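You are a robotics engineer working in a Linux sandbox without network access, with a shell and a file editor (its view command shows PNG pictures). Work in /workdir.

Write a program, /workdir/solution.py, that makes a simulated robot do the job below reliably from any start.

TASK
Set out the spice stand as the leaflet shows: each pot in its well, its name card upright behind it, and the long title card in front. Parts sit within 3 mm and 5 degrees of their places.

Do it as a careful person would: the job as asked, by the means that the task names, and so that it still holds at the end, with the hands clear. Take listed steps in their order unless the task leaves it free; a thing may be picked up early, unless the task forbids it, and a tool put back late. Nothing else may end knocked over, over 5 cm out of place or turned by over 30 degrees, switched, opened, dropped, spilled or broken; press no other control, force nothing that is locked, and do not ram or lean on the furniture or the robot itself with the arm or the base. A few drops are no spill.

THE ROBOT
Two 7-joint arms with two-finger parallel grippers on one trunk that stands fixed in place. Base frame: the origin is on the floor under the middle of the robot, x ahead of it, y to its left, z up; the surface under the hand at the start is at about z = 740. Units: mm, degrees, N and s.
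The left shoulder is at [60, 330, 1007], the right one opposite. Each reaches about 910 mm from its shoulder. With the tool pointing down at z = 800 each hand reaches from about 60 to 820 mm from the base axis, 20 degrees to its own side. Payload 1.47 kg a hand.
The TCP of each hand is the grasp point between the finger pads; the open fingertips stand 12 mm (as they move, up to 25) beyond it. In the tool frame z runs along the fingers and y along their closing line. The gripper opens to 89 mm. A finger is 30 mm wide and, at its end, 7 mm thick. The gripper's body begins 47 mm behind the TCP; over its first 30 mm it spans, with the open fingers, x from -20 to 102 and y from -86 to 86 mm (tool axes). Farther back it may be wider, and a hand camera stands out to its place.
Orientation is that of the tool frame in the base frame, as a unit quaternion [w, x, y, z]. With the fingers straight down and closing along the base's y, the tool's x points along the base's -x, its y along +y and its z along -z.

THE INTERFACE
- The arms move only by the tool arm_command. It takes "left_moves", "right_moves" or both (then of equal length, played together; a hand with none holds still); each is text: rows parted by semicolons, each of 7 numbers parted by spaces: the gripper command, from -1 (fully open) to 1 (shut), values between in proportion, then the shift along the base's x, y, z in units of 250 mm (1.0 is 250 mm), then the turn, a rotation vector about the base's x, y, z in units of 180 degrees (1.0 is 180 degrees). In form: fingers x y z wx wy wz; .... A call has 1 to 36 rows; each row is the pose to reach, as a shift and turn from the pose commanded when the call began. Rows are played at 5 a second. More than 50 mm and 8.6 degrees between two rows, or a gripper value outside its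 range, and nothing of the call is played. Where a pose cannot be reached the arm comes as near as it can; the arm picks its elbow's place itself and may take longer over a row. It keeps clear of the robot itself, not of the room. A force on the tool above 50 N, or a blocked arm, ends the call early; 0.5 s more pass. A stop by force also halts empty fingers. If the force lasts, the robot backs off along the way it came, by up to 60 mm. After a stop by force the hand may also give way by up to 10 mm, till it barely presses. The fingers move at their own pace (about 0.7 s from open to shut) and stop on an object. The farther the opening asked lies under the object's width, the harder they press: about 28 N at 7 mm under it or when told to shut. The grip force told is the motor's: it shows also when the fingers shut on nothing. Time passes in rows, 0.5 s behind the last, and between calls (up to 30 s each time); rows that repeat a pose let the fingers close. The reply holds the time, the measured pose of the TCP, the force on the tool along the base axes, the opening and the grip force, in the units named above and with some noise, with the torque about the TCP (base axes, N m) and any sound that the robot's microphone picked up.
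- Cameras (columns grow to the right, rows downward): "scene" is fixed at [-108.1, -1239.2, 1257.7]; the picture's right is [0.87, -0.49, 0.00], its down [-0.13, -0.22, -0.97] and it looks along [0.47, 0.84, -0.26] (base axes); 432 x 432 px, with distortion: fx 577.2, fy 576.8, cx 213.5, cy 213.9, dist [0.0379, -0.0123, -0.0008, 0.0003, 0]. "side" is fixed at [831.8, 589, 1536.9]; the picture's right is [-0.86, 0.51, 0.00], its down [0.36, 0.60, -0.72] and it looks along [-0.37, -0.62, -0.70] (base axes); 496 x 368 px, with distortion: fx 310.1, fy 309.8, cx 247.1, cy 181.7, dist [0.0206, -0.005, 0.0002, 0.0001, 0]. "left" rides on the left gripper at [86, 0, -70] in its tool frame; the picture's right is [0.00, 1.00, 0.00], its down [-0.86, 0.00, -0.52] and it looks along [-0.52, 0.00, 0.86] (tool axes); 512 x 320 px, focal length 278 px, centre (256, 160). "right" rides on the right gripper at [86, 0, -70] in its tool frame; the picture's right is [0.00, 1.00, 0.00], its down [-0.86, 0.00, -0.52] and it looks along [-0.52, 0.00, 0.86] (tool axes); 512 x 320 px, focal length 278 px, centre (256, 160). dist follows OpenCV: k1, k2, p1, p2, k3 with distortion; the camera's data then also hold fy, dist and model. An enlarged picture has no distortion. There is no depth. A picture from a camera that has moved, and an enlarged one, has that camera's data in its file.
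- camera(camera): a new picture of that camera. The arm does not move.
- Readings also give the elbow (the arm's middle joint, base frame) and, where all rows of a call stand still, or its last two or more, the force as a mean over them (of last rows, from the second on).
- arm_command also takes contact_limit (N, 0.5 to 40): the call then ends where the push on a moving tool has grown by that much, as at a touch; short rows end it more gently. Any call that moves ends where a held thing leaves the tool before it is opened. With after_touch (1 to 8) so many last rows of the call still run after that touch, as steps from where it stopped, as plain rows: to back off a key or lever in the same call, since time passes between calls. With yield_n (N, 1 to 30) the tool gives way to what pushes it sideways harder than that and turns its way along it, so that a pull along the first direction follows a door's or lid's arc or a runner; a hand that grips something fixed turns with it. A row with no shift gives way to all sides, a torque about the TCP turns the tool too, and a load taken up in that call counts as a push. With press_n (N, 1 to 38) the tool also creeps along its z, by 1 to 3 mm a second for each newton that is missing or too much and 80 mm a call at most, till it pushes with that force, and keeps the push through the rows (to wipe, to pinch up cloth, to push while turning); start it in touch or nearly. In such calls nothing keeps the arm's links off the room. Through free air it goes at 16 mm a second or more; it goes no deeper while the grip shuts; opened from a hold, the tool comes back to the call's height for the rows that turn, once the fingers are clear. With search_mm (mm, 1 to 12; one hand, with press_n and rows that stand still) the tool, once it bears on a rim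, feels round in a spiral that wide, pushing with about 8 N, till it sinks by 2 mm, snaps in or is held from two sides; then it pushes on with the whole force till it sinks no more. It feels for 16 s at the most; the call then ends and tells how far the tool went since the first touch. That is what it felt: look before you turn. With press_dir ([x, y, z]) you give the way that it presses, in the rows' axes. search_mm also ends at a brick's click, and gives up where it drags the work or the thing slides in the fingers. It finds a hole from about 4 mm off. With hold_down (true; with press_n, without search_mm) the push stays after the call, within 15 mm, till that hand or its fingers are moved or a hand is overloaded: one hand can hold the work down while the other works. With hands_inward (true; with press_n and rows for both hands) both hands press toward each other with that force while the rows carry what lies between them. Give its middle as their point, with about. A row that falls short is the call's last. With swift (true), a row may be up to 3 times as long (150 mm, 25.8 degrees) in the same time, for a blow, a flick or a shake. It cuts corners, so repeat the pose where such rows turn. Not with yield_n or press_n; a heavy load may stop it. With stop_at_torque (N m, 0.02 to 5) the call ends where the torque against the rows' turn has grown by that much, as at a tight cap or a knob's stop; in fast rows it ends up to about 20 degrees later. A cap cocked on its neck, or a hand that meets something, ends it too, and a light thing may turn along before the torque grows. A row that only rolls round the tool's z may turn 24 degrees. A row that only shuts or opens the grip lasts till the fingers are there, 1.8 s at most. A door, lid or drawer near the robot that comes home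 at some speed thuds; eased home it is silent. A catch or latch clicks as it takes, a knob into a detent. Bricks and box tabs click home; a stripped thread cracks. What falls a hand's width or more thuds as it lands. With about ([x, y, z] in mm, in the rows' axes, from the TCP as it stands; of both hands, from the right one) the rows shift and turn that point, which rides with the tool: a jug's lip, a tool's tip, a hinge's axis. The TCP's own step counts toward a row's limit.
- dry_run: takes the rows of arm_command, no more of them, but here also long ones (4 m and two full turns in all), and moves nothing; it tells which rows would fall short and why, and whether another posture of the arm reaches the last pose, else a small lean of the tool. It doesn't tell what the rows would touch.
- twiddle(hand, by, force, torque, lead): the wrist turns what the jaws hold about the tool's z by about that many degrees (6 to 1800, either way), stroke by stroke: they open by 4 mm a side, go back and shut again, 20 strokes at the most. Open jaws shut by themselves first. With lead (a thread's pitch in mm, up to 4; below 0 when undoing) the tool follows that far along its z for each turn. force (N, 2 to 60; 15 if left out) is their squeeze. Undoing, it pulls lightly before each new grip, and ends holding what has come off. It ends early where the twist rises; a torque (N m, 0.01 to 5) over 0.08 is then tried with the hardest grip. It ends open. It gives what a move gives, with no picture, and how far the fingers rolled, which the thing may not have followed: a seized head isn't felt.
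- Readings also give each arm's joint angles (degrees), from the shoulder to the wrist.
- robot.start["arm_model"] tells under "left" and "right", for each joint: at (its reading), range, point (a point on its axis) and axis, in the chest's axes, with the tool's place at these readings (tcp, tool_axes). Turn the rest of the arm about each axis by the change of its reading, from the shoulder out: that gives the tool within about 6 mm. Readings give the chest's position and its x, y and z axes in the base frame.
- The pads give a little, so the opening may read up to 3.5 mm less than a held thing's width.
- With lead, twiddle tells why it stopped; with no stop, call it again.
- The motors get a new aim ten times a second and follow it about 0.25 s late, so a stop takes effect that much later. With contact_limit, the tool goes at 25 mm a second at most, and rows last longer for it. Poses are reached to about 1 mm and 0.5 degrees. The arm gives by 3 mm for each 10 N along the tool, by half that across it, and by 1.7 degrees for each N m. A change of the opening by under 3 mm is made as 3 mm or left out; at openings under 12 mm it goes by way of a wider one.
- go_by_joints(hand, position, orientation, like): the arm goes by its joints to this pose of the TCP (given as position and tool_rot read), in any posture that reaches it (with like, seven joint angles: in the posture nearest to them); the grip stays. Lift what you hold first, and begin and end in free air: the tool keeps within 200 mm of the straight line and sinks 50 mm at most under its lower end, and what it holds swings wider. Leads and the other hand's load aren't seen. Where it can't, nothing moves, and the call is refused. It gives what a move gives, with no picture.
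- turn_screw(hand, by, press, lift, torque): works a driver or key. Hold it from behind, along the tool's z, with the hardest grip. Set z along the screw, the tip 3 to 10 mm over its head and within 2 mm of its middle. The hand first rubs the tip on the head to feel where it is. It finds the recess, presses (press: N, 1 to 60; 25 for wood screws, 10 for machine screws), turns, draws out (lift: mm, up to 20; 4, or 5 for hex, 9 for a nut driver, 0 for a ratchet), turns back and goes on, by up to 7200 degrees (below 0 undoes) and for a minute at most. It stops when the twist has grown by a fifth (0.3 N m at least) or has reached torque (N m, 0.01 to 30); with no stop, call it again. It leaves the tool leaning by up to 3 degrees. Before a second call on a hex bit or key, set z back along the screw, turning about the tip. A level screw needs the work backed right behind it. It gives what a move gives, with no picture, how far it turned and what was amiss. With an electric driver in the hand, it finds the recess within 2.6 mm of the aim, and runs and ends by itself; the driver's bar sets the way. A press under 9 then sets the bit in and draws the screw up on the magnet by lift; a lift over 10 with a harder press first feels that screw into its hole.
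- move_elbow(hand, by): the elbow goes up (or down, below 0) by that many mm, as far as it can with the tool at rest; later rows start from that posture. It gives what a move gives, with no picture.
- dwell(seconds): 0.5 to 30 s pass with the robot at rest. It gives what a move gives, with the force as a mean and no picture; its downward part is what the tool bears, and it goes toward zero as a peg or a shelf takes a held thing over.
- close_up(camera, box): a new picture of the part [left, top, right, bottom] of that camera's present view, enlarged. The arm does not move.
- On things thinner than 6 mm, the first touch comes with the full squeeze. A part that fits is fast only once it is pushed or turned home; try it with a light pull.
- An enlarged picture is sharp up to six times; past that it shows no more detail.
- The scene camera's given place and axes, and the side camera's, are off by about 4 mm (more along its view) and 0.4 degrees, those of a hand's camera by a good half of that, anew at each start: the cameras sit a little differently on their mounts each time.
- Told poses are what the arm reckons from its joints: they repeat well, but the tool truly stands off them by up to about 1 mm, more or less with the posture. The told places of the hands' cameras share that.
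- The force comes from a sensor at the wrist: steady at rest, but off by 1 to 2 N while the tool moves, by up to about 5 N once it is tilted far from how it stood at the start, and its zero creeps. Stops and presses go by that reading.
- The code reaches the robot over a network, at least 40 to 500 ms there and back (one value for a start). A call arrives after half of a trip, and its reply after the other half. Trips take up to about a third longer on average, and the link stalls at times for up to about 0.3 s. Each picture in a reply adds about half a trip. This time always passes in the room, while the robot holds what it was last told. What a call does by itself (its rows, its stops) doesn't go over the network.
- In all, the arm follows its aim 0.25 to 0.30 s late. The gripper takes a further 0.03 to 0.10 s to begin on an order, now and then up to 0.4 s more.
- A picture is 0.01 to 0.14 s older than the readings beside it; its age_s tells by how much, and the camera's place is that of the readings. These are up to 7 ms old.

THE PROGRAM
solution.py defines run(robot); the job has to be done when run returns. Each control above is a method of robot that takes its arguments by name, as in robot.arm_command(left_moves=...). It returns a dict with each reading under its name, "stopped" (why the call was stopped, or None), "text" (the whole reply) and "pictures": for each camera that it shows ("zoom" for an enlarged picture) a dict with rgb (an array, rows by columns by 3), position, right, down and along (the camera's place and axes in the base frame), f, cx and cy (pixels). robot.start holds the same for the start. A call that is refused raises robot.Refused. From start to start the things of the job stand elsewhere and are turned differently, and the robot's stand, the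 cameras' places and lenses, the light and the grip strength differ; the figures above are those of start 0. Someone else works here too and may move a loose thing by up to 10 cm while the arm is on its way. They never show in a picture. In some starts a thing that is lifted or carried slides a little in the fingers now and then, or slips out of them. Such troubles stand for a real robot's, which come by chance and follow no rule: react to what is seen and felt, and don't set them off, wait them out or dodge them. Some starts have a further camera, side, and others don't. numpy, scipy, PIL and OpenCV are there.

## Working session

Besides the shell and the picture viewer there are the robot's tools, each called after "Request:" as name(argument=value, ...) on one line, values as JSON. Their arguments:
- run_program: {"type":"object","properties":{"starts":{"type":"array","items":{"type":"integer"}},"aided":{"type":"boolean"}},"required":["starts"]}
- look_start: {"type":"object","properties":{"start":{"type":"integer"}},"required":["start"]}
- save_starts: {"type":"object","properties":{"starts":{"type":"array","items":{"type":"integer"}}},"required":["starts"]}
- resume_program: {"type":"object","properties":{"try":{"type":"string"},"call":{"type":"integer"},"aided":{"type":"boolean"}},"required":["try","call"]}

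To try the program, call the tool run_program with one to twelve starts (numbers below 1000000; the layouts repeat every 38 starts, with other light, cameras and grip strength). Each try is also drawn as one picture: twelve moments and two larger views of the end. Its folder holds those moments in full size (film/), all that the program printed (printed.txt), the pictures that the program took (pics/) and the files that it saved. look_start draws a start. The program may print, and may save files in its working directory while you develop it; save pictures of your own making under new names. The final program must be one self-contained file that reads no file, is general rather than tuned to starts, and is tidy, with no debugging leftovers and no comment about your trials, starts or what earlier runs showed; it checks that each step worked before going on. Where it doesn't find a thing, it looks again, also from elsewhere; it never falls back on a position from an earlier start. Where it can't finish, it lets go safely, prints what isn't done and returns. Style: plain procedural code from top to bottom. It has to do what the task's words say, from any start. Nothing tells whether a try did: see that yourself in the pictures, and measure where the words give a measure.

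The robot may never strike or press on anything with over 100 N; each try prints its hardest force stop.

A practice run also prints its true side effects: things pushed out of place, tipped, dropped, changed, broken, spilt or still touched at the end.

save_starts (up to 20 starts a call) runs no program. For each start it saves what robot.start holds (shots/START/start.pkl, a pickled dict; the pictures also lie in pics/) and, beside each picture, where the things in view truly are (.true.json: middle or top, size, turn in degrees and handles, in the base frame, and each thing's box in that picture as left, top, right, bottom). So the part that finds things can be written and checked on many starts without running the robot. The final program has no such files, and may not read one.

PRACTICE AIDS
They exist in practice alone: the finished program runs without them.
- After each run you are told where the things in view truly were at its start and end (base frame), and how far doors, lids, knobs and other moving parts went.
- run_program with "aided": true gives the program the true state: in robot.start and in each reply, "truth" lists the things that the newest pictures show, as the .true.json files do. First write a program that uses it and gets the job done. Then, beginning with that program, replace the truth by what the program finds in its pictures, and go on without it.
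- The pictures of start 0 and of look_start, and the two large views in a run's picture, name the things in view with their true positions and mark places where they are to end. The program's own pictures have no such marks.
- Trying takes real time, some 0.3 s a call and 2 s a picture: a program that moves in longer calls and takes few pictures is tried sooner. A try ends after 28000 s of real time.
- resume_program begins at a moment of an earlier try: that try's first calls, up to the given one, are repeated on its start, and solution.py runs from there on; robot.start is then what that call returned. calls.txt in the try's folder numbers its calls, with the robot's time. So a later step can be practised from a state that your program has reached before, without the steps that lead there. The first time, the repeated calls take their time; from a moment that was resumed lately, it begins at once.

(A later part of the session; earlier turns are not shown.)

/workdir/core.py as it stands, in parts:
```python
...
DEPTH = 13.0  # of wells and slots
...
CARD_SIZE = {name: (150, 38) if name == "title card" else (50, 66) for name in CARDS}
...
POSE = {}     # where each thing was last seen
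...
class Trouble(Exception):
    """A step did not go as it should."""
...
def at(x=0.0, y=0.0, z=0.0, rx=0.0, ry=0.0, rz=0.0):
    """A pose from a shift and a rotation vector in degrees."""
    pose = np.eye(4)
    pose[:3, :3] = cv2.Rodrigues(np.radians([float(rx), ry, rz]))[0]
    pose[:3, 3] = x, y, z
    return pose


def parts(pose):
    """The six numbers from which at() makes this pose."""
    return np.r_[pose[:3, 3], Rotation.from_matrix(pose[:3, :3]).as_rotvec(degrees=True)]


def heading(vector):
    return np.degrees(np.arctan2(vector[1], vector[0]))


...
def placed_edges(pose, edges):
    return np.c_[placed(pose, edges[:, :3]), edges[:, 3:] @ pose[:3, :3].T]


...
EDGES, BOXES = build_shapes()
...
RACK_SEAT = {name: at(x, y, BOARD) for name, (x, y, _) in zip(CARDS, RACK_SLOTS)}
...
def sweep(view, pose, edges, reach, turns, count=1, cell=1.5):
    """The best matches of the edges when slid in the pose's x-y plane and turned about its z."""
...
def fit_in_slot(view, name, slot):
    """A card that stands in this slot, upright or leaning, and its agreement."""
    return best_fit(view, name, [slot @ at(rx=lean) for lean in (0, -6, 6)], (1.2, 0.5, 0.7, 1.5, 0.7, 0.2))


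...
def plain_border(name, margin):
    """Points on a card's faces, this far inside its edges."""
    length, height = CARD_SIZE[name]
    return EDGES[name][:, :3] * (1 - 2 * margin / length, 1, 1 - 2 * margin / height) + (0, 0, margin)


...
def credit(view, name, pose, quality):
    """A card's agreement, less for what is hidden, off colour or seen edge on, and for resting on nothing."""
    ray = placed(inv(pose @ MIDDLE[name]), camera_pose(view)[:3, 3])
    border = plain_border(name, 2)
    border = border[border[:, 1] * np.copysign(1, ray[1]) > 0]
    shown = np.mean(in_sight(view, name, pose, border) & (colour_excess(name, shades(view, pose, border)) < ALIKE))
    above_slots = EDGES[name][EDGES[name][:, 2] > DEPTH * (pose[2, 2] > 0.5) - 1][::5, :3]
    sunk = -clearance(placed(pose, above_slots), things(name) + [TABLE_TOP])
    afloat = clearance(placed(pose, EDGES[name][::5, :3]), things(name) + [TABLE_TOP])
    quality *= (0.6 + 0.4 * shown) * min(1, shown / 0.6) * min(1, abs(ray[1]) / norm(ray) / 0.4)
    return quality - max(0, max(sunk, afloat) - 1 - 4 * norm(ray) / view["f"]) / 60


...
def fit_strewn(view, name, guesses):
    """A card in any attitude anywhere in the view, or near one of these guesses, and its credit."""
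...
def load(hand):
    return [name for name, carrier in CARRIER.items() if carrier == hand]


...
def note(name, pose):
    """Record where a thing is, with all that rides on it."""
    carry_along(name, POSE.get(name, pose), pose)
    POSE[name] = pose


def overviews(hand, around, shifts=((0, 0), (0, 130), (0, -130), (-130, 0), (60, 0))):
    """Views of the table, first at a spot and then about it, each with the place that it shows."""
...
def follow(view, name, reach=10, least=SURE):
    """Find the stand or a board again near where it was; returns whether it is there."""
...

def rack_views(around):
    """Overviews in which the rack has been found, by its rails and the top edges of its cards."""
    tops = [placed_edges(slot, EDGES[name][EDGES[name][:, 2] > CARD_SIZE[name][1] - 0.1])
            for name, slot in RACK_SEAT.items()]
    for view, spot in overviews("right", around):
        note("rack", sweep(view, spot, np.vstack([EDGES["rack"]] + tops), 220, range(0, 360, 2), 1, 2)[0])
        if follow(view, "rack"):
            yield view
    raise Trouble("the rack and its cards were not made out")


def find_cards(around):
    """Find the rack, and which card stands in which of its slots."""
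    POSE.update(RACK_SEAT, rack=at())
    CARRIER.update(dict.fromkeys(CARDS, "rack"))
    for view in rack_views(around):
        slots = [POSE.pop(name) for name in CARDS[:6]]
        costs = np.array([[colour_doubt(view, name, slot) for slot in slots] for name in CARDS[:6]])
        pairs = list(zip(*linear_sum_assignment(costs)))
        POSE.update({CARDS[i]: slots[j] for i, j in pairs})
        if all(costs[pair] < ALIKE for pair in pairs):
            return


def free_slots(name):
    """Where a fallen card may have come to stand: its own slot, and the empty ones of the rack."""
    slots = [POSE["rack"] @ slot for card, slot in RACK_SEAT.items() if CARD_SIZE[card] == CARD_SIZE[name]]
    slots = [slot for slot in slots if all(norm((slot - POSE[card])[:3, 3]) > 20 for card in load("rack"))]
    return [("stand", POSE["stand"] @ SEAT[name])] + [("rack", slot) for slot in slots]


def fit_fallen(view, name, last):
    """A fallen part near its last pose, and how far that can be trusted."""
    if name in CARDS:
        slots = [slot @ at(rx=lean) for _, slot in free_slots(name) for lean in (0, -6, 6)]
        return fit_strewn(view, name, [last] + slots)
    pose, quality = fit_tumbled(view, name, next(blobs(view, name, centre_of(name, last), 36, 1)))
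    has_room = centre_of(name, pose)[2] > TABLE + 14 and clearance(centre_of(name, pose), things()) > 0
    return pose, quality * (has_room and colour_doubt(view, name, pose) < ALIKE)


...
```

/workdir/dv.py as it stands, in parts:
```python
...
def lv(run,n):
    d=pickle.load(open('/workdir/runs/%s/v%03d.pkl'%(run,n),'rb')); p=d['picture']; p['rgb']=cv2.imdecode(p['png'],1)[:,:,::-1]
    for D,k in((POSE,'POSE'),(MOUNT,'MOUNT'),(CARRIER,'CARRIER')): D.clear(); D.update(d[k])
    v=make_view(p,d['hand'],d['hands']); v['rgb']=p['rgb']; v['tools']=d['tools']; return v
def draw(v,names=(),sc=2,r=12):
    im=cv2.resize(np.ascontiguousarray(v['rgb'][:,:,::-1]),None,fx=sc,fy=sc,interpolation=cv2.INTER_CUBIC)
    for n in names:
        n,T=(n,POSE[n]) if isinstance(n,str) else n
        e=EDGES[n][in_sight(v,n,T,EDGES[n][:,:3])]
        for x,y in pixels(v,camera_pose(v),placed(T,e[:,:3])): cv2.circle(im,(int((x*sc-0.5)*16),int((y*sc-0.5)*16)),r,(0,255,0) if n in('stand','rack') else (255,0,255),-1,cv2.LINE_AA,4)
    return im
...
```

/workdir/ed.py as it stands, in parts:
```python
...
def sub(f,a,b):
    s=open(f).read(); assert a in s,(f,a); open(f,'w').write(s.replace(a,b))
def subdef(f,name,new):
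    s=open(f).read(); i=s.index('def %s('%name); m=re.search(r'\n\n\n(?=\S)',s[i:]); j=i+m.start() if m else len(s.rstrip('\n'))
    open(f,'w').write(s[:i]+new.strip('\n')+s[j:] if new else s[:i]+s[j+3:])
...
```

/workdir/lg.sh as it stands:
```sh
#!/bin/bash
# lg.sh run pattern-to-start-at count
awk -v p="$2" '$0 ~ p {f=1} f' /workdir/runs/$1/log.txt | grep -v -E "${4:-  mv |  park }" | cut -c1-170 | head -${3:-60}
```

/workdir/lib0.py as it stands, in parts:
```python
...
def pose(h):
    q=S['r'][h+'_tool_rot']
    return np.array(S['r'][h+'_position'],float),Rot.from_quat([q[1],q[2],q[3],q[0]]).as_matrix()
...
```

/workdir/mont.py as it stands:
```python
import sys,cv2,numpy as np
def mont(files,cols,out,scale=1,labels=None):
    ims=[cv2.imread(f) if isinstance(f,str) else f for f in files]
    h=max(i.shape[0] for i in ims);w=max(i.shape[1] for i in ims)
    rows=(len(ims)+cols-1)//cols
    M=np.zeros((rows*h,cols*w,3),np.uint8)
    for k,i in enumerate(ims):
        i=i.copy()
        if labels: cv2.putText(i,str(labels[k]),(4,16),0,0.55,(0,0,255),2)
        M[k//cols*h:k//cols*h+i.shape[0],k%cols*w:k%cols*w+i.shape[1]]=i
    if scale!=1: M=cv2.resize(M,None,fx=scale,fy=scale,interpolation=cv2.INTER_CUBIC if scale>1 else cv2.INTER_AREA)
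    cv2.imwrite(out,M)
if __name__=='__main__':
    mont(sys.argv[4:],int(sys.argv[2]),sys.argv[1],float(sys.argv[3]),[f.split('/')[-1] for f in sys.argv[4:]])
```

```bash
cd /workdir && cat dv.py && python3 dv.py 060_start4 1.0 73 74 75 91 raw && ./lg.sh 060_start9 "oregano card slipped" 30
```

```text
import pickle,glob,time,sys
for f in sorted(glob.glob('/workdir/src/[a-e]_*.py')): exec(open(f).read())
from mont import mont
np.set_printoptions(precision=2,suppress=True,linewidth=170)
def lv(run,n):
    d=pickle.load(open('/workdir/runs/%s/v%03d.pkl'%(run,n),'rb')); p=d['picture']; p['rgb']=cv2.imdecode(p['png'],1)[:,:,::-1]
    for D,k in((POSE,'POSE'),(MOUNT,'MOUNT'),(CARRIER,'CARRIER')): D.clear(); D.update(d[k])
    v=make_view(p,d['hand'],d['hands']); v['rgb']=p['rgb']; v['tools']=d['tools']; return v
def draw(v,names=(),sc=2,r=12):
    im=cv2.resize(np.ascontiguousarray(v['rgb'][:,:,::-1]),None,fx=sc,fy=sc,interpolation=cv2.INTER_CUBIC)
    for n in names:
        n,T=(n,POSE[n]) if isinstance(n,str) else n
        e=EDGES[n][in_sight(v,n,T,EDGES[n][:,:3])]
        for x,y in pixels(v,camera_pose(v),placed(T,e[:,:3])): cv2.circle(im,(int((x*sc-0.5)*16),int((y*sc-0.5)*16)),r,(0,255,0) if n in('stand','rack') else (255,0,255),-1,cv2.LINE_AA,4)
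    return im
if __name__=='__main__':
    run=sys.argv[1]; sc=float(sys.argv[2]); ims=[]; ns=[int(a) for a in sys.argv[3:] if a.isdigit()]
    for n in ns:
        v=lv(run,n); ims.append(draw(v,[] if 'raw' in sys.argv else list(POSE),sc))
    mont(ims,max(1,int(1600/512/sc)),'/workdir/v/a.png',1,ns)
Trouble: the oregano card slipped out of the fingers.
 672.1 REGROUP stopped in row 3 (right hand): the held thing left the tool; the commanded pose is now the measured one lost {'oregano card': array([ 607., -294.,  790.])}
 682.2   fit v64 stand [582.6 -89.6 740.    0.    0.  -85.7] q 0.86
 682.2 PULL [0. 0. 0.]
 682.2 PART oregano card
 690.1   fit v65 rack [ 604.6 -365.4  740.     0.     0.    88.4] q 0.73
 693.9 TUMBLED v66 oregano card [ 605. -295.  784.] tilt 8 top 167 q 0.77 True TRUE [604.0, -294.0, 785.0] 7
 706.3 TUMBLED v67 oregano card [ 605. -294.  783.] tilt 6 top 175 q 0.81 True TRUE [604.0, -294.0, 785.0] 7
 706.3 RECOVERED oregano card rack
 717.4   fit v68 rack [ 605.4 -366.2  740.     0.     0.    88.4] q 0.74
 717.4   fit v68 oregano card [ 607.6 -295.   751.8   -4.4   -4.7   88.3] q 0.60
 720.3   lower short 25.6
 732.7   fit v69 rack [ 604.8 -365.5  740.     0.     0.    88.4] q 0.74
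 748.3   fit v70 rack [ 605.3 -366.3  740.     0.     0.    88.4] q 0.75
 748.3   fit v70 oregano card [ 607.6 -295.   751.8   -4.5   -4.9   88.3] q 0.66
 752.3   lower short -0.3
 767.2   fit v71 stand [583.7 -91.3 740.    0.    0.  -85.8] q 0.89
 767.2   fit v72 stand [583.2 -90.4 739.9  -0.    0.  -85.8] q 0.86
 767.2 HELD oregano card [ 1.89  0.    0.08 -0.    0.02  0.  ]
 771.7   lower short 0.2
 779.7   fit v73 stand [583.9 -90.7 740.    0.    0.  -85.9] q 0.90
 779.7   fit v73 oregano card [ 584.7 -164.6  757.    -0.2    0.1  -85.8] q 0.83
 779.7 SITS v73 oregano card right [-0.3 -0.5  0.  -0.2 -0.1  0.1] TRUE tilt 0
 779.7 PART title card
 789.3   fit v74 rack [ 605.  -366.7  740.     0.     0.    88.4] q 0.76
 789.3   fit v74 title card [ 684.5 -370.9  752.1   -0.    -0.4   88.7] q 0.61
 793.3   lower short 0.2
 809.9   fit v75 rack [ 598.7 -365.8  740.     0.     0.    88.4] q 0.63
 827.8   fit v76 rack [ 605.  -366.4  740.     0.     0.    88.4] q 0.74
 827.8   fit v76 title card [ 685.1 -369.1  751.9    1.     0.7   88.2] q 0.53
```

View /workdir/v/a.png

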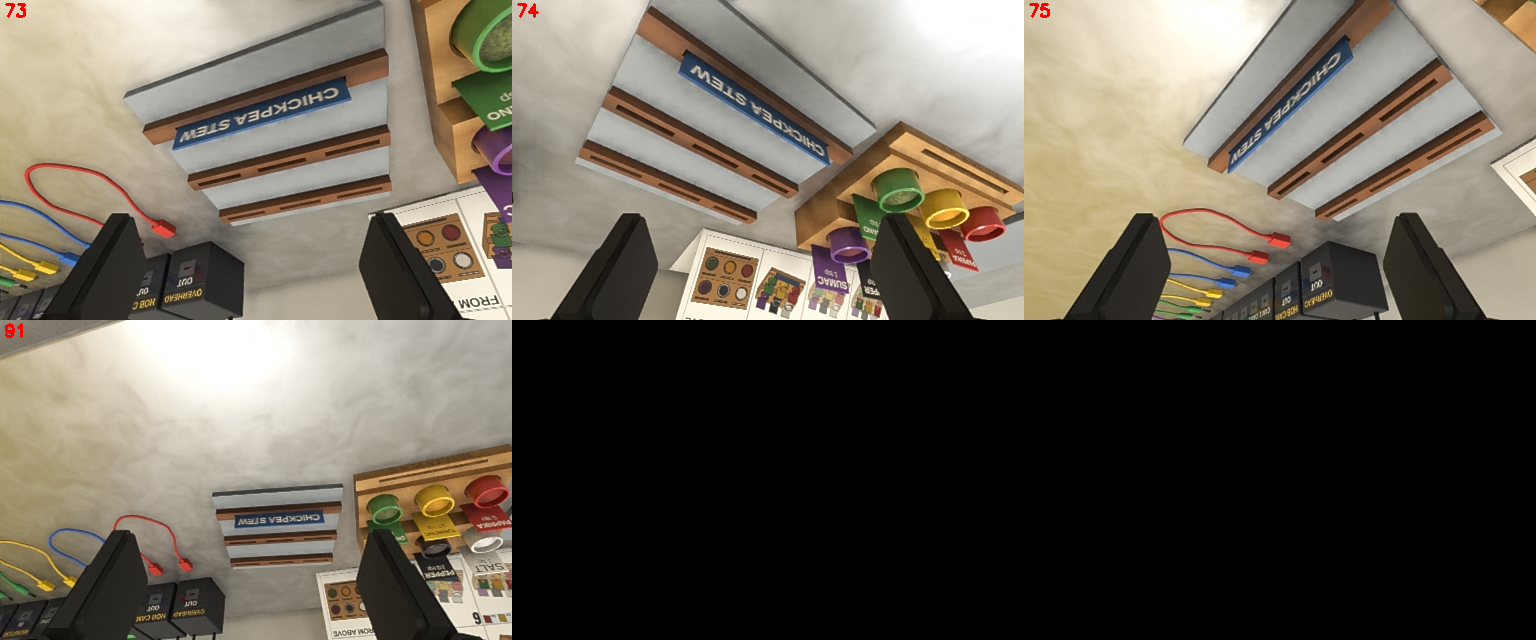

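```bash
cd /workdir && cat ed.py && cat > p12.py <<'EOF'
from ed import *
subdef(D, "rack_views", '''def rack_views(around, turns=range(-90, 90, 2)):
    """Overviews in which the rack has been found, by its rails and the top edges of the cards in it."""
    tops = [placed_edges(inv(POSE["rack"]) @ POSE[name], EDGES[name][EDGES[name][:, 2] > CARD_SIZE[name][1] - 0.1])
            for name in load("rack")]
    for view, spot in overviews("right", around):
        spot = spot @ at(rz=heading(POSE["rack"][:, 0]))
        note("rack", sweep(view, spot, np.vstack([EDGES["rack"]] + tops), 220, turns, 1, 2)[0])
        if follow(view, "rack"):
            yield view
    raise Trouble("the rack and its cards were not made out")
''')
sub(D, "for view in rack_views(around):", "for view in rack_views(around, range(0, 360, 2)):")
sub(D, '''        slots = [slot @ at(rx=lean) for _, slot in free_slots(name) for lean in (0, -6, 6)]
        return fit_strewn(view, name, [last] + slots)
''', '''        standing = [fit_in_slot(view, name, slot) for _, slot in free_slots(name)]
        options = [(pose, 1.1 * credit(view, name, pose, quality)) for pose, quality in standing]
        return max(options + [fit_strewn(view, name, [last])], key=lambda option: option[1])
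''')
sub(B, '''    border = plain_border(name, 2)
    border = border[border[:, 1] * np.copysign(1, ray[1]) > 0]
''', '''    border, in_slot = plain_border(name, 2), DEPTH if pose[2, 2] > 0.5 else -1
    border = border[(border[:, 1] * np.copysign(1, ray[1]) > 0) & (border[:, 2] > in_slot * (pose[2, 2] > 0.98))]
''')
sub(B, "EDGES[name][:, 2] > DEPTH * (pose[2, 2] > 0.5) - 1]", "EDGES[name][:, 2] > in_slot]")
EOF
python3 p12.py && cat > e23.py <<'EOF'
from dv import *
for run,name,ns in (("060_start4","title card",[73,74,75,76,77,78,79,91,93,95]),):
    for n in ns:
        v=lv(run,n); t=time.time()
        P,q=fit_fallen(v,name,POSE["rack"]@RACK_SEAT[name]@at(3,2,4,rx=10))
        print(n, parts(inv(POSE["rack"]@RACK_SEAT[name])@P).round(1), "%.2f"%q, "%.1fs"%(time.time()-t))
EOF
python3 e23.py; ./lg.sh 060_start6 "pepper card slipped" 40
```

```text
import re
def sub(f,a,b):
    s=open(f).read(); assert a in s,(f,a); open(f,'w').write(s.replace(a,b))
def subdef(f,name,new):
    s=open(f).read(); i=s.index('def %s('%name); m=re.search(r'\n\n\n(?=\S)',s[i:]); j=i+m.start() if m else len(s.rstrip('\n'))
    open(f,'w').write(s[:i]+new.strip('\n')+s[j:] if new else s[:i]+s[j+3:])
A,B,C,D,W,Z=['src/'+n+'.py' for n in('a_model','b_vision','c_motion','d_find','e_work','z_dev')]
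73 [ 0.  -0.5 -1.2 -3.4 -0.1  0. ] 1.02 1.2s
74 [-0.   0.2 -0.2 -0.9 -0.2 -0. ] 0.96 1.2s
75 [-0.6  0.1 -0.1 -0.7  0.   0. ] 0.90 1.2s
76 [ 0.2 -0.7 -1.1 -2.9 -0.1  0. ] 0.98 1.2s
77 [ 0.2 -0.6 -1.2 -2.8 -0.2  0.1] 0.99 1.2s
78 [-12.2   0.1   0.    3.1   6.7  -0.4] 0.13 1.1s
79 [ 0.1  0.4 -0.1 -0.8  0.2  0.1] 0.64 1.1s
91 [ 0.2 -0.6 -1.6 -3.8  0.  -0. ] 1.00 1.3s
93 [ 0.2  0.1  0.  -0.7 -0.2  0. ] 0.60 1.2s
95 [ 0.4 -0.6 -1.7 -3.4  0.2  0.1] 0.87 1.1s
Trouble: the pepper card slipped out of the fingers.
 256.1 REGROUP stopped in row 4 (right hand): the held thing left the tool; the commanded pose is now the measured one lost {'pepper card': array([ 773., -214.,  847.])} 
 267.6   fit v27 stand [593.5  52.6 740.    0.    0.  -84.4] q 0.90
 267.6 PULL [0. 0. 0.]
 267.6 PART pepper card
 277.4   fit v28 rack [ 692.1 -214.2  740.    -0.    -0.   -90.2] q 0.83
 281.8 TUMBLED v29 pepper card [ 725. -202.  797.] tilt 61 top 111 q 0.63 True TRUE [739.0, -213.0, 760.0] 102
 287.5 TUMBLED v30 pepper card [ 739. -213.  761.] tilt 119 top -173 q 0.69 True TRUE [739.0, -213.0, 760.0] 102
 299.4 TUMBLED v31 pepper card [ 739. -214.  761.] tilt 102 top 179 q 0.90 True TRUE [739.0, -213.0, 760.0] 102
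 306.5 TUMBLED v32 pepper card [ 739. -213.  760.] tilt 101 top 179 q 0.91 True TRUE [739.0, -213.0, 760.0] 102
 318.8   lower short -0.1
 332.8 EDGE 247.3
 332.8 SLIDE pepper card op 56 [ 739. -213.  775.] turn 4 to [ 736. -245.  775.]
 346.5   lower short 3.0
 356.5 TUMBLED v33 pepper card [ 736. -240.  759.] tilt 100 top 175 q 0.87 True TRUE [736.0, -241.0, 760.0] 101
 362.6 TUMBLED v34 pepper card [ 736. -242.  760.] tilt 101 top 174 q 0.86 True TRUE [736.0, -241.0, 760.0] 101
 362.6 SLIDE pepper card op 56 [ 736. -242.  775.] turn -5 to [ 735. -354.  775.]
 376.1   lower short 3.0
 390.2 TUMBLED v35 pepper card [ 742. -345.  755.] tilt 64 top 91 q 0.60 True TRUE [735.0, -349.0, 741.0] 90
 400.1 TUMBLED v36 pepper card [ 740. -360.  759.] tilt 69 top -94 q 0.71 True TRUE [735.0, -349.0, 741.0] 90
 407.6 TUMBLED v37 pepper card [ 726. -353.  756.] tilt 84 top -177 q 0.85 True TRUE [735.0, -349.0, 741.0] 90
 423.0 TUMBLED v38 pepper card [ 732. -352.  748.] tilt 86 top -173 q 0.50 True TRUE [735.0, -349.0, 741.0] 90
 428.7 TUMBLED v39 pepper card [ 738. -348.  753.] tilt 58 top 101 q 0.67 True TRUE [735.0, -349.0, 741.0] 90
 437.9 TUMBLED v40 pepper card [ 735. -348.  740.] tilt 91 top 179 q 0.97 True TRUE [735.0, -349.0, 741.0] 90
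 451.2 TUMBLED v41 pepper card [ 800. -566.  770.] tilt 116 top 123 q 0.60 True TRUE [735.0, -349.0, 741.0] 90
 459.3 TUMBLED v42 pepper card [ 920. -680.  763.] tilt 76 top 19 q 0.19 True TRUE [735.0, -349.0, 741.0] 90
 464.8 TUMBLED v43 pepper card [ 792. -620.  773.] tilt 143 top 72 q 0.18 True TRUE [735.0, -349.0, 741.0] 90
 476.8 TUMBLED v44 pepper card [ 819. -582.  767.] tilt 51 top 31 q 0.50 True TRUE [735.0, -349.0, 741.0] 90
 491.9 TUMBLED v45 pepper card [ 804. -576.  764.] tilt 12 top -54 q 0.49 True TRUE [735.0, -349.0, 741.0] 90
 498.9 TUMBLED v46 pepper card [ 809. -574.  755.] tilt 104 top 128 q 0.64 True TRUE [735.0, -349.0, 741.0] 90
 505.9 TUMBLED v47 pepper card [ 796. -516.  763.] tilt 28 top 112 q 0.05 True TRUE [735.0, -349.0, 741.0] 90
 512.2 TUMBLED v48 pepper card [ 884. -704.  735.] tilt 73 top 95 q 0.19 True TRUE [735.0, -349.0, 741.0] 90
 517.4 TUMBLED v49 pepper card [ 815. -575.  744.] tilt 90 top -45 q 0.26 True TRUE [735.0, -349.0, 741.0] 90
 533.7 TUMBLED v50 pepper card [895.  92. 756.] tilt 66 top 158 q 0.28 True TRUE [735.0, -349.0, 741.0] 90
 545.4 TUMBLED v51 pepper card [662. 139. 806.] tilt 49 top -117 q 0.13 False TRUE [735.0, -349.0, 741.0] 90
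 550.6 TUMBLED v52 pepper card [875. 110. 764.] tilt 51 top -179 q 0.22 True TRUE [735.0, -349.0, 741.0] 90
 555.3 TUMBLED v53 pepper card [753. 203. 786.] tilt 48 top -130 q 0.09 True TRUE [735.0, -349.0, 741.0] 90
 560.2 TUMBLED v54 pepper card [714. 148. 814.] tilt 72 top -16 q 0.09 True TRUE [735.0, -349.0, 741.0] 90
 571.8 TUMBLED v55 pepper card [651.  15. 840.] tilt 55 top 62 q 0.08 True TRUE [735.0, -349.0, 741.0] 90
 583.8 TUMBLED v56 pepper card [ 790. -127.  759.] tilt 86 top 171 q 0.36 False TRUE [735.0, -349.0, 741.0] 90
```

```bash
cd /workdir && for s in 3 7 10 12; do echo == $s; grep -E "DROP |LANDED|FACEGRIP|SLIDE|Trouble|PUTDOWN|RECOVERED" runs/060_start$s/log.txt | cut -c1-200 | head -24; grep TUMBLED runs/060_start$s/log.txt | tail -2; done
```

```text
== 3
 374.0 DROP paprika card [603.  15. 851.]
 375.4 LANDED TRUE [588.0, 11.0, 792.0] 55
Trouble: the paprika card was let fall.
Trouble: there is no room to slide the paprika card.
 493.4 SLIDE paprika card op 60 [587.  12. 807.] turn 0 to [587.   4. 807.]
Trouble: there is no room to slide the paprika card.
Trouble: there is no room to slide the paprika card.
Trouble: there is no room to slide the paprika card.
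 654.0 TUMBLED v65 paprika card [583.  16. 782.] tilt 57 top -165 q 0.70 True TRUE [587.0, 8.0, 792.0] 62
 658.6 TUMBLED v66 paprika card [586.   9. 790.] tilt 59 top -167 q 0.89 True TRUE [587.0, 8.0, 792.0] 62
== 7
 220.3 DROP salt card [ 683. -158.  850.]
 222.0 LANDED TRUE [686.0, -184.0, 781.0] 55
Trouble: the salt card was let fall.
Trouble: the left arm was stopped: it fell short.
Trouble: the left arm was stopped: it fell short.
 721.7 FACEGRIP [ 689. -183.  815.] [-0.05  0.06 -1.  ] [ 0.03 -1.   -0.06] in card [28.  0. 57.] [-0.77 -0.   -0.64] seat 0
 745.0 RECOVERED salt card right
 794.3 DROP pepper card [702. -79. 847.]
 796.0 LANDED TRUE [674.0, -76.0, 815.0] 83
Trouble: the pepper card was let fall.
 861.8 SLIDE pepper card op 74 [675. -75. 813.] turn -4 to [620. -85. 813.]
Trouble: there is no room to slide the pepper card.
Trouble: there is no room to slide the pepper card.
Trouble: there is no room to slide the pepper card.
Trouble: there is no room to slide the pepper card.
 984.7 TUMBLED v88 pepper card [619. -89. 798.] tilt 145 top 176 q 0.89 True TRUE [618.0, -90.0, 798.0] 145
 991.5 TUMBLED v89 pepper card [619. -90. 799.] tilt 144 top 176 q 0.73 True TRUE [618.0, -90.0, 798.0] 145
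== 10
Trouble: the pepper card slipped out of the fingers.
 348.9 SLIDE pepper card op 56 [ 735. -293.  776.] turn 0 to [ 727. -429.  776.]
 386.5 SLIDE pepper card op 72 [ 732. -428.  758.] turn -9 to [ 420. -427.  758.]
 448.9 SLIDE pepper card op 72 [ 540. -432.  758.] turn 0 to [ 373. -445.  758.]
 483.0 SLIDE pepper card op 56 [ 381. -446.  762.] turn 11 to [ 347. -699.  762.]
 550.0 SLIDE pepper card op 56 [ 366. -539.  762.] turn -2 to [ 347. -698.  762.]
 584.3 SLIDE pepper card op 56 [ 358. -616.  762.] turn 1 to [ 346. -703.  762.]
 617.2 LASTSLIDE pepper card [ 348. -699.  758.] turn -7 to [ 252. -699.  758.]
 643.9 FACEGRIP [ 214. -718.  740.] [0.94 0.35 0.  ] [-0.35  0.94 -0.  ] in card [15. -0. 74.] [-0.34 -0.   -0.94] seat 0
 686.1 RECOVERED pepper card right
 899.0 DROP paprika card [ 771. -365.  871.]
 900.7 LANDED TRUE [732.0, -364.0, 760.0] 102
Trouble: the paprika card was let fall.
 934.1 SLIDE paprika card op 56 [ 732. -364.  774.] turn 4 to [ 722. -435.  774.]
 965.1 SLIDE paprika card op 72 [ 730. -429.  758.] turn -10 to [ 418. -433.  758.]
1005.5 SLIDE paprika card op 72 [ 421. -438.  758.] turn -45 to [ 342. -518.  758.]
1041.6 SLIDE paprika card op 56 [ 348. -519.  762.] turn 45 to [ 347. -703.  762.]
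1082.6 LASTSLIDE paprika card [ 345. -700.  758.] turn 0 to [ 252. -700.  758.]
1113.2 FACEGRIP [ 219. -699.  742.] [ 1.   -0.   -0.01] [0. 1. 0.] in card [ 0.  0. 68.] [ 0.  0. -1.] seat 2
1154.0 RECOVERED paprika card right
1203.2 DROP turmeric card [ 751. -188.  879.]
1205.0 LANDED TRUE [729.0, -178.0, 758.0] 76
Trouble: the turmeric card was let fall.
Trouble: there is no room to slide the turmeric card.
1355.1 TUMBLED v99 turmeric card [ 729. -178.  758.] tilt 75 top -174 q 0.85 True TRUE [729.0, -178.0, 758.0] 76
1367.7 TUMBLED v100 turmeric card [ 729. -178.  758.] tilt 75 top -174 q 0.96 True TRUE [729.0, -178.0, 758.0] 76
== 12
 188.5 DROP salt card [ 651. -373.  839.]
 190.0 LANDED TRUE [655.0, -373.0, 785.0] 7
Trouble: the salt card was let fall.
 219.0 RECOVERED salt card rack
 475.1 DROP turmeric card [647. -85. 851.]
 476.6 LANDED TRUE [612.0, -55.0, 787.0] 90
Trouble: the turmeric card was let fall.
 542.8 SLIDE turmeric card op 72 [611. -54. 805.] turn 0 to [610. -46. 805.]
 581.6 SLIDE turmeric card op 72 [610. -49. 804.] turn 0 to [609. -41. 804.]
 621.7 SLIDE turmeric card op 72 [610. -43. 790.] turn -4 to [612. -59. 790.]
 653.6 SLIDE turmeric card op 72 [609. -43. 789.] turn -4 to [612. -59. 789.]
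 685.6 SLIDE turmeric card op 72 [609. -44. 790.] turn -4 to [612. -59. 790.]
 717.1 SLIDE turmeric card op 72 [609. -44. 791.] turn -4 to [612. -60. 791.]
Trouble: there is no room to slide the turmeric card.
Trouble: there is no room to slide the turmeric card.
Trouble: there is no room to slide the turmeric card.
Trouble: there is no room to slide the turmeric card.
 864.3 TUMBLED v82 turmeric card [610. -56. 786.] tilt 88 top 95 q 0.71 True TRUE [613.0, -58.0, 787.0] 90
 873.3 TUMBLED v83 turmeric card [611. -58. 785.] tilt 93 top 96 q 0.83 True TRUE [613.0, -58.0, 787.0] 90
```

```bash
cd /workdir && python3 dv.py 060_start6 1.0 35 36 37 38 39 40 raw && cp v/a.png v/b.png && python3 - <<'EOF'
from dv import *
ims=[draw(lv(r,n),[],1) for r,n in (("060_start3",65),("060_start3",66),("060_start7",88),("060_start7",89),("060_start10",99),("060_start10",100),("060_start12",82),("060_start12",83))]
mont(ims,3,'/workdir/v/a.png',1,list(range(8)))
EOF
```

```text
(no output)
```

View /workdir/v/b.png

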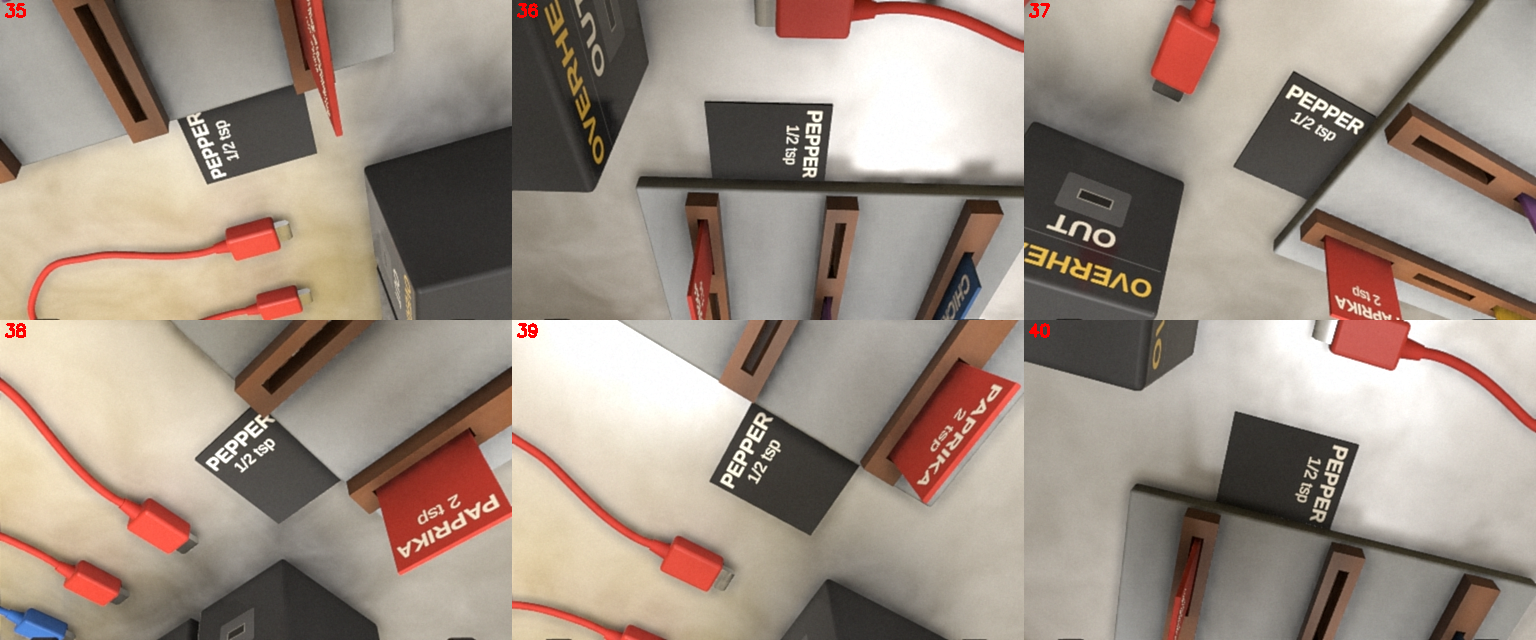

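View /workdir/v/a.png

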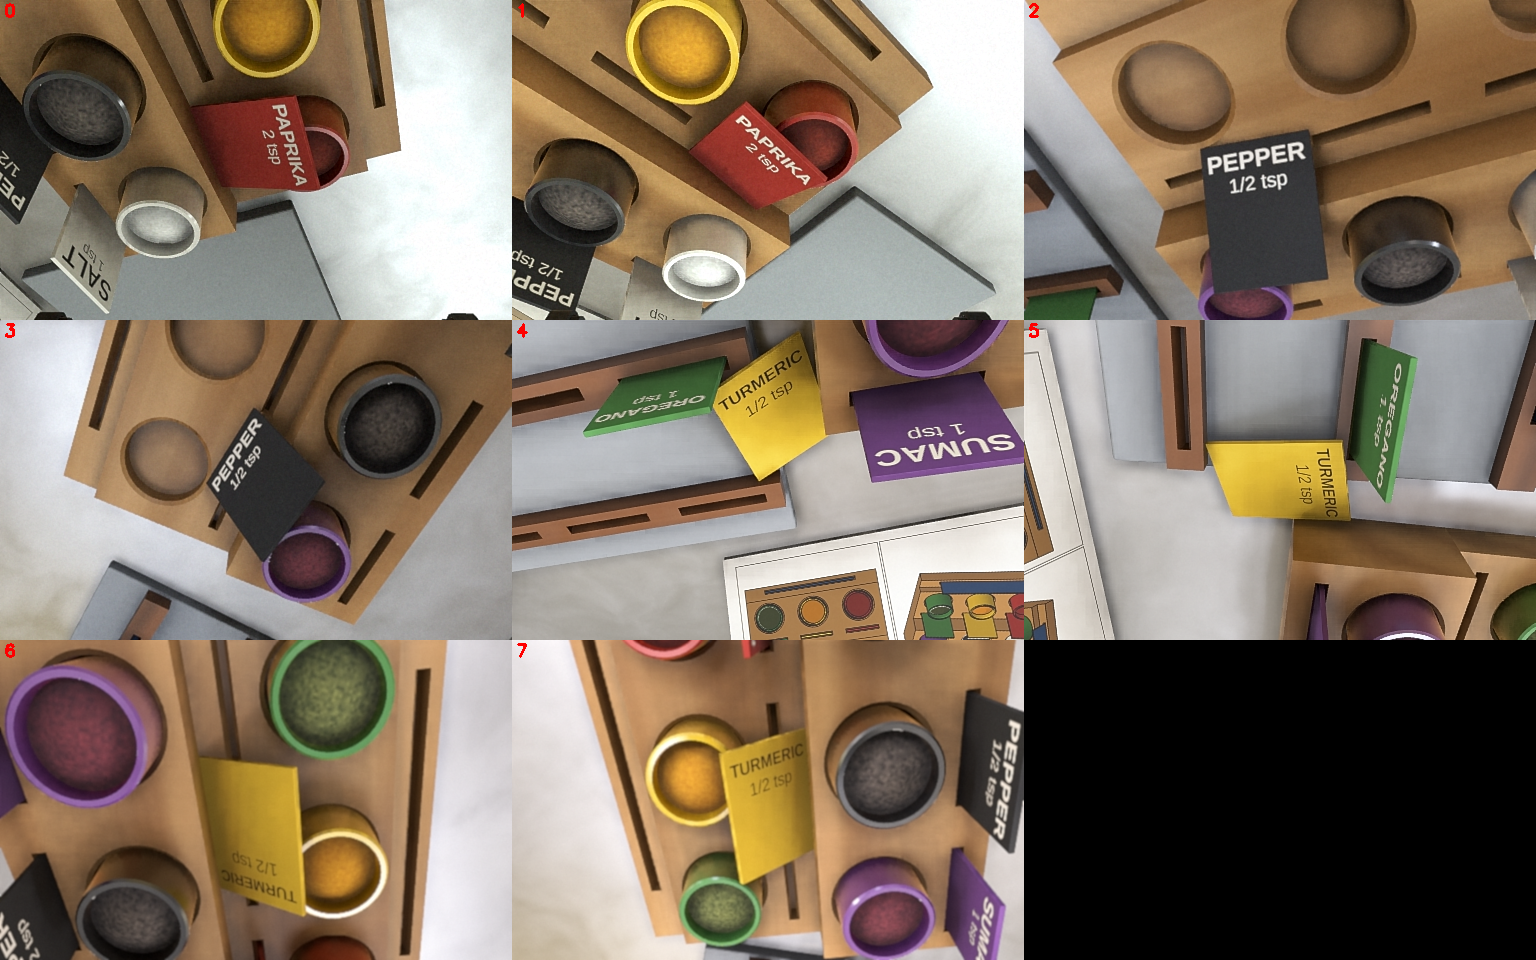

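```bash
cd /workdir && ./lg.sh 060_start7 "DROP salt" 110 "  park |fit v" | cut -c1-150 | awk '/ mv /{l=$0; next} /Trouble/{print l} {print}' | head -70
```

```text
 220.3 DROP salt card [ 683. -158.  850.]
 222.0 LANDED TRUE [686.0, -184.0, 781.0] 55
 222.0   mv r [ 684. -164.  915.] e [0. 0. 0.] 0.0 sl 78 roll 261 w 8.0 F [0. 0. 0.] j [-5 36 16]  
Trouble: the salt card was let fall.
 222.0 REGROUP None lost {'salt card': array([ 683., -159.,  851.])}  right joints allow a turn about the tool's z of: [280.0, -110.0] 
 232.4 PULL [0. 0. 0.]
 232.4 PART salt card
 256.3 TUMBLED v23 salt card [ 628. -200.  799.] tilt 132 top 158 q 0.51 True TRUE [686.0, -184.0, 781.0] 55
 269.8 TUMBLED v24 salt card [ 641. -225.  798.] tilt 90 top -91 q 0.63 True TRUE [686.0, -184.0, 781.0] 55
 277.6 TUMBLED v25 salt card [ 660. -172.  780.] tilt 125 top -91 q 0.43 True TRUE [686.0, -184.0, 781.0] 55
 286.8 TUMBLED v26 salt card [ 658. -282.  817.] tilt 134 top 39 q 0.45 True TRUE [686.0, -184.0, 781.0] 55
 292.3 TUMBLED v27 salt card [ 685. -178.  779.] tilt 51 top -90 q 0.42 True TRUE [686.0, -184.0, 781.0] 55
 304.1 TUMBLED v28 salt card [ 717. -165.  785.] tilt 161 top 48 q 0.66 True TRUE [686.0, -184.0, 781.0] 55
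 311.1 TUMBLED v29 salt card [ 691. -349.  798.] tilt 131 top 40 q 0.75 True TRUE [686.0, -184.0, 781.0] 55
 325.9 TUMBLED v30 salt card [ 672. -339.  830.] tilt 50 top -112 q 0.47 True TRUE [686.0, -184.0, 781.0] 55
 332.0 TUMBLED v31 salt card [ 731. -391.  769.] tilt 107 top -90 q 0.29 True TRUE [686.0, -184.0, 781.0] 55
 338.0 TUMBLED v32 salt card [ 707. -279.  831.] tilt 149 top 60 q 0.39 True TRUE [686.0, -184.0, 781.0] 55
 352.1 TUMBLED v33 salt card [877.  97. 762.] tilt 132 top -80 q 0.50 True TRUE [686.0, -184.0, 781.0] 55
 360.3 TUMBLED v34 salt card [ 719. -397.  761.] tilt 32 top 75 q 0.58 True TRUE [686.0, -184.0, 781.0] 55
 367.6 TUMBLED v35 salt card [ 731. -396.  760.] tilt 33 top 97 q 0.41 True TRUE [686.0, -184.0, 781.0] 55
 379.6 TUMBLED v36 salt card [ 653. -408.  774.] tilt 89 top -91 q 0.69 True TRUE [686.0, -184.0, 781.0] 55
 387.6 TUMBLED v37 salt card [ 686. -312.  798.] tilt 28 top -125 q 0.27 True TRUE [686.0, -184.0, 781.0] 55
 393.2 TUMBLED v38 salt card [ 693. -421.  799.] tilt 119 top -64 q 0.44 True TRUE [686.0, -184.0, 781.0] 55
 405.8 TUMBLED v39 salt card [ 583. -371.  784.] tilt 45 top 48 q 0.51 True TRUE [686.0, -184.0, 781.0] 55
 412.4 TUMBLED v40 salt card [ 720. -370.  784.] tilt 92 top 87 q 0.58 True TRUE [686.0, -184.0, 781.0] 55
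 423.5 TUMBLED v41 salt card [814.  87. 778.] tilt 47 top 133 q 0.05 True TRUE [686.0, -184.0, 781.0] 55
 429.9 TUMBLED v42 salt card [689. 137. 789.] tilt 124 top 42 q 0.53 True TRUE [686.0, -184.0, 781.0] 55
 442.9 TUMBLED v43 salt card [831. -11. 768.] tilt 68 top -108 q 0.48 True TRUE [686.0, -184.0, 781.0] 55
 456.5 TUMBLED v44 salt card [739. -28. 773.] tilt 0 top 0 q 0.01 True TRUE [686.0, -184.0, 781.0] 55
 463.1 TUMBLED v45 salt card [864.  81. 771.] tilt 144 top 123 q 0.44 True TRUE [686.0, -184.0, 781.0] 55
 474.9 TUMBLED v46 salt card [804. -90. 783.] tilt 56 top 144 q 0.06 True TRUE [686.0, -184.0, 781.0] 55
 488.8 TUMBLED v47 salt card [832.  -7. 764.] tilt 61 top 104 q 0.51 True TRUE [686.0, -184.0, 781.0] 55
 502.9 TUMBLED v48 salt card [ 832. -178.  772.] tilt 127 top -178 q 0.15 True TRUE [686.0, -184.0, 781.0] 55
 516.0 TUMBLED v49 salt card [ 706. -191.  813.] tilt 66 top -106 q 0.44 True TRUE [686.0, -184.0, 781.0] 55
 523.3 TUMBLED v50 salt card [636. -66. 862.] tilt 97 top -87 q 0.42 True TRUE [686.0, -184.0, 781.0] 55
 530.2 TUMBLED v51 salt card [671.  80. 872.] tilt 109 top -65 q 0.38 True TRUE [686.0, -184.0, 781.0] 55
 538.9 TUMBLED v52 salt card [ 666. -381.  796.] tilt 92 top 84 q 0.73 True TRUE [686.0, -184.0, 781.0] 55
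 554.4 TUMBLED v53 salt card [ 687. -181.  780.] tilt 53 top -86 q 0.62 True TRUE [686.0, -184.0, 781.0] 55
 560.6 TUMBLED v54 salt card [ 556. -358.  771.] tilt 122 top -96 q 0.31 True TRUE [686.0, -184.0, 781.0] 55
 566.2 TUMBLED v55 salt card [ 648. -226.  780.] tilt 82 top 174 q 0.30 True TRUE [686.0, -184.0, 781.0] 55
 579.6 TUMBLED v56 salt card [1019.  -23.  766.] tilt 86 top 92 q 0.61 True TRUE [686.0, -184.0, 781.0] 55
 598.6   mv l [897.  42. 863.] e [-1.4 -0.3  0.2] 0.3 sl 10 roll 189 w 88.9 F [-2. -0.  2.] j [ 5 83 37]  
Trouble: the left arm was stopped: it fell short.
 601.6 REGROUP None lost {'salt card': array([ 683., -159.,  851.])}  left joints allow a turn about the tool's z of: [290.0, -80.0] 
 598.6   mv l [897.  42. 863.] e [-1.4 -0.3  0.2] 0.3 sl 10 roll 189 w 88.9 F [-2. -0.  2.] j [ 5 83 37]  
Trouble: the left arm was stopped: it fell short.
 603.7 REGROUP None lost {'salt card': array([ 683., -159.,  851.])}  left joints allow a turn about the tool's z of: [280.0, -70.0] 
 614.9 PULL [0. 0. 0.]
 614.9 PART salt card
 638.1 TUMBLED v59 salt card [ 680. -185.  788.] tilt 49 top -93 q 0.48 True TRUE [686.0, -184.0, 781.0] 55
 651.8 TUMBLED v60 salt card [ 644. -228.  789.] tilt 89 top -91 q 0.62 True TRUE [686.0, -184.0, 781.0] 55
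 659.8 TUMBLED v61 salt card [ 652. -184.  754.] tilt 89 top 178 q 0.62 True TRUE [686.0, -184.0, 781.0] 55
 667.3 TUMBLED v62 salt card [ 719. -230.  785.] tilt 83 top -94 q 0.69 True TRUE [686.0, -184.0, 781.0] 55
 679.1 TUMBLED v63 salt card [ 652. -268.  779.] tilt 38 top 74 q 0.47 True TRUE [686.0, -184.0, 781.0] 55
 692.4 TUMBLED v64 salt card [ 718. -229.  787.] tilt 82 top -95 q 0.61 True TRUE [686.0, -184.0, 781.0] 55
 699.0 TUMBLED v65 salt card [ 685. -178.  778.] tilt 152 top -68 q 0.59 True TRUE [686.0, -184.0, 781.0] 55
 706.5 TUMBLED v66 salt card [ 686. -183.  782.] tilt 54 top -84 q 0.80 True TRUE [686.0, -184.0, 781.0] 55
 721.7 TUMBLED v67 salt card [ 688. -180.  778.] tilt 53 top -86 q 0.69 True TRUE [686.0, -184.0, 781.0] 55
 721.7 FACEGRIP [ 689. -183.  815.] [-0.05  0.06 -1.  ] [ 0.03 -1.   -0.06] in card [28.  0. 57.] [-0.77 -0.   -0.64] seat 0
```

```bash
cd /workdir && for s in 1 2 5 6 8 9 11; do echo == $s; grep -E "DROP |LANDED|FACEGRIP|SLIDE|Trouble|PUTDOWN|RECOVERED" runs/060_start$s/log.txt | grep -v "let fall" | cut -c1-140 | head -24; done
```

```text
== 1
 203.0 DROP salt card [ 690. -288.  841.]
 204.5 LANDED TRUE [690.0, -288.0, 785.0] 0
 242.3 RECOVERED salt card rack
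 356.1 DROP sumac card [ 686. -217.  820.]
 357.6 LANDED TRUE [686.0, -217.0, 785.0] 0
 623.1 RECOVERED sumac card rack
== 2
 187.9 DROP salt card [ 610. -203.  839.]
 189.5 LANDED TRUE [611.0, -202.0, 785.0] 0
 219.9 RECOVERED salt card rack
 534.2 DROP title card [514.   2. 827.]
 535.7 LANDED TRUE [468.0, 1.0, 751.0] 121
 604.4 SLIDE title card op 39 [471. -37. 767.] turn -45 to [455. -55. 767.]
Trouble: there is no room to slide the title card.
 676.7 SLIDE title card op 44 [468. -36. 763.] turn -74 to [ 404. -284.  763.]
 734.9 SLIDE title card op 44 [459. -96. 763.] turn -29 to [ 288. -229.  763.]
 779.8 SLIDE title card op 44 [ 367. -117.  763.] turn -60 to [ 330. -427.  763.]
 839.0 SLIDE title card op 44 [ 396. -168.  763.] turn -29 to [ 365. -479.  763.]
 903.9 SLIDE title card op 44 [ 335. -336.  763.] turn -18 to [ 302. -646.  763.]
 948.5 SLIDE title card op 44 [ 332. -378.  763.] turn -11 to [ 298. -688.  763.]
 990.3 SLIDE title card op 44 [ 307. -621.  763.] turn 1 to [ 297. -700.  763.]
1023.4 LASTSLIDE title card [ 297. -697.  763.] turn 82 to [ 199. -697.  763.]
1055.3 FACEGRIP [ 169. -694.  741.] [ 1.   -0.01 -0.06] [0.01 1.   0.02] in card [ 0. -0. 51.] [ 0.  0. -1.] seat 6
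1098.4 RECOVERED title card right
== 5
 475.6 DROP oregano card [ 673. -168.  851.]
 477.2 LANDED TRUE [636.0, -172.0, 760.0] 79
 536.3 SLIDE oregano card op 56 [ 636. -172.  775.] turn 0 to [ 657. -395.  775.]
 571.4 SLIDE oregano card op 72 [ 652. -387.  758.] turn 10 to [ 373. -409.  758.]
 599.0 SLIDE oregano card op 56 [ 376. -410.  762.] turn 9 to [ 347. -697.  762.]
 647.0 LASTSLIDE oregano card [ 347. -695.  758.] turn -5 to [ 252. -695.  758.]
 675.2 FACEGRIP [ 218. -698.  741.] [ 1. -0. -0.] [0. 1. 0.] in card [ 0.  0. 68.] [ 0. -0. -1.] seat 1
 721.4 RECOVERED oregano card right
 765.3 DROP title card [ 597. -233.  827.]
 766.9 LANDED TRUE [598.0, -232.0, 783.0] 0
 805.0 FACEGRIP [ 597. -233.  815.] [-0.01  0.   -1.  ] [-0.09  1.    0.  ] in card [-0. -0. 51.] [ 0.  0. -1.] seat 5
 831.5 RECOVERED title card right
== 6
Trouble: the pepper card slipped out of the fingers.
 332.8 SLIDE pepper card op 56 [ 739. -213.  775.] turn 4 to [ 736. -245.  775.]
 362.6 SLIDE pepper card op 56 [ 736. -242.  775.] turn -5 to [ 735. -354.  775.]
Trouble: the pepper card was not found.
 692.7 SLIDE pepper card op 72 [ 738. -354.  758.] turn 0 to [ 426. -366.  758.]
 725.3 SLIDE pepper card op 72 [ 427. -359.  758.] turn -29 to [ 339. -414.  758.]
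 756.1 SLIDE pepper card op 56 [ 343. -418.  762.] turn 30 to [ 347. -698.  762.]
 791.3 LASTSLIDE pepper card [ 346. -697.  758.] turn 0 to [ 253. -697.  758.]
 821.1 FACEGRIP [ 213. -720.  740.] [0.86 0.51 0.01] [-0.51  0.86 -0.02] in card [24. -0. 74.] [-0.5   0.   -0.87] seat 0
 865.7 RECOVERED pepper card right
 909.5 DROP sumac card [ 688. -107.  851.]
 911.1 LANDED TRUE [687.0, -106.0, 797.0] 0
 939.6 FACEGRIP [ 685. -112.  847.] [ 0.01  0.16 -0.99] [-0.04  0.99  0.16] in card [ 8. -0. 80.] [-0.17 -0.   -0.98] seat 0
 958.1 RECOVERED sumac card right
1137.2 DROP turmeric card [ 774. -141.  852.]
1138.8 LANDED TRUE [768.0, -147.0, 790.0] 16
1173.2 FACEGRIP [ 765. -155.  823.] [ 0.12  0.26 -0.96] [-0.03  0.97  0.25] in card [-0.  0. 68.] [ 0.  0. -1.] seat 2
1195.9 RECOVERED turmeric card right
== 8
 277.2 DROP sumac card [ 686. -202.  833.]
 278.7 LANDED TRUE [684.0, -201.0, 785.0] 4
 313.7 RECOVERED sumac card rack
 575.0 DROP title card [560. -60. 827.]
 576.5 LANDED TRUE [561.0, -71.0, 797.0] 21
 603.0 FACEGRIP [561. -82. 828.] [-0.    0.36 -0.93] [-0.    0.93  0.36] in card [ 0. -0. 51.] [ 0.  0. -1.] seat 7
 623.3 RECOVERED title card right
== 9
 239.9 DROP sumac card [ 608. -361.  851.]
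 241.3 LANDED TRUE [570.0, -361.0, 760.0] 101
 297.0 SLIDE sumac card op 56 [ 569. -361.  775.] turn 0 to [ 574. -505.  775.]
 325.5 SLIDE sumac card op 72 [ 567. -502.  758.] turn 0 to [ 320. -508.  758.]
 372.8 SLIDE sumac card op 56 [ 323. -510.  762.] turn 8 to [ 297. -700.  762.]
 409.9 LASTSLIDE sumac card [ 295. -698.  758.] turn -7 to [ 202. -698.  758.]
 435.1 FACEGRIP [ 164. -704.  741.] [ 1.    0.01 -0.01] [-0.01  1.    0.  ] in card [ 0.  0. 74.] [ 0.  0. -1.] seat 0
 470.2 RECOVERED sumac card right
Trouble: the oregano card slipped out of the fingers.
 706.3 RECOVERED oregano card rack
Trouble: the title card could not be taken.
Trouble: the title card was not found.
Trouble: the title card was not found.
Trouble: the title card was not found.
== 11
 354.9 DROP paprika card [ 681. -424.  836.]
 356.3 LANDED TRUE [681.0, -424.0, 785.0] 0
 586.2 RECOVERED paprika card rack
 675.4 DROP oregano card [ 607. -276.  797.]
 676.8 LANDED TRUE [608.0, -277.0, 785.0] 0
 769.8 FACEGRIP [ 609. -276.  818.] [ 0.05  0.04 -1.  ] [0.01 1.   0.04] in card [ 0.  0. 68.] [ 0.  0. -1.] seat 1
 792.7 RECOVERED oregano card right
```

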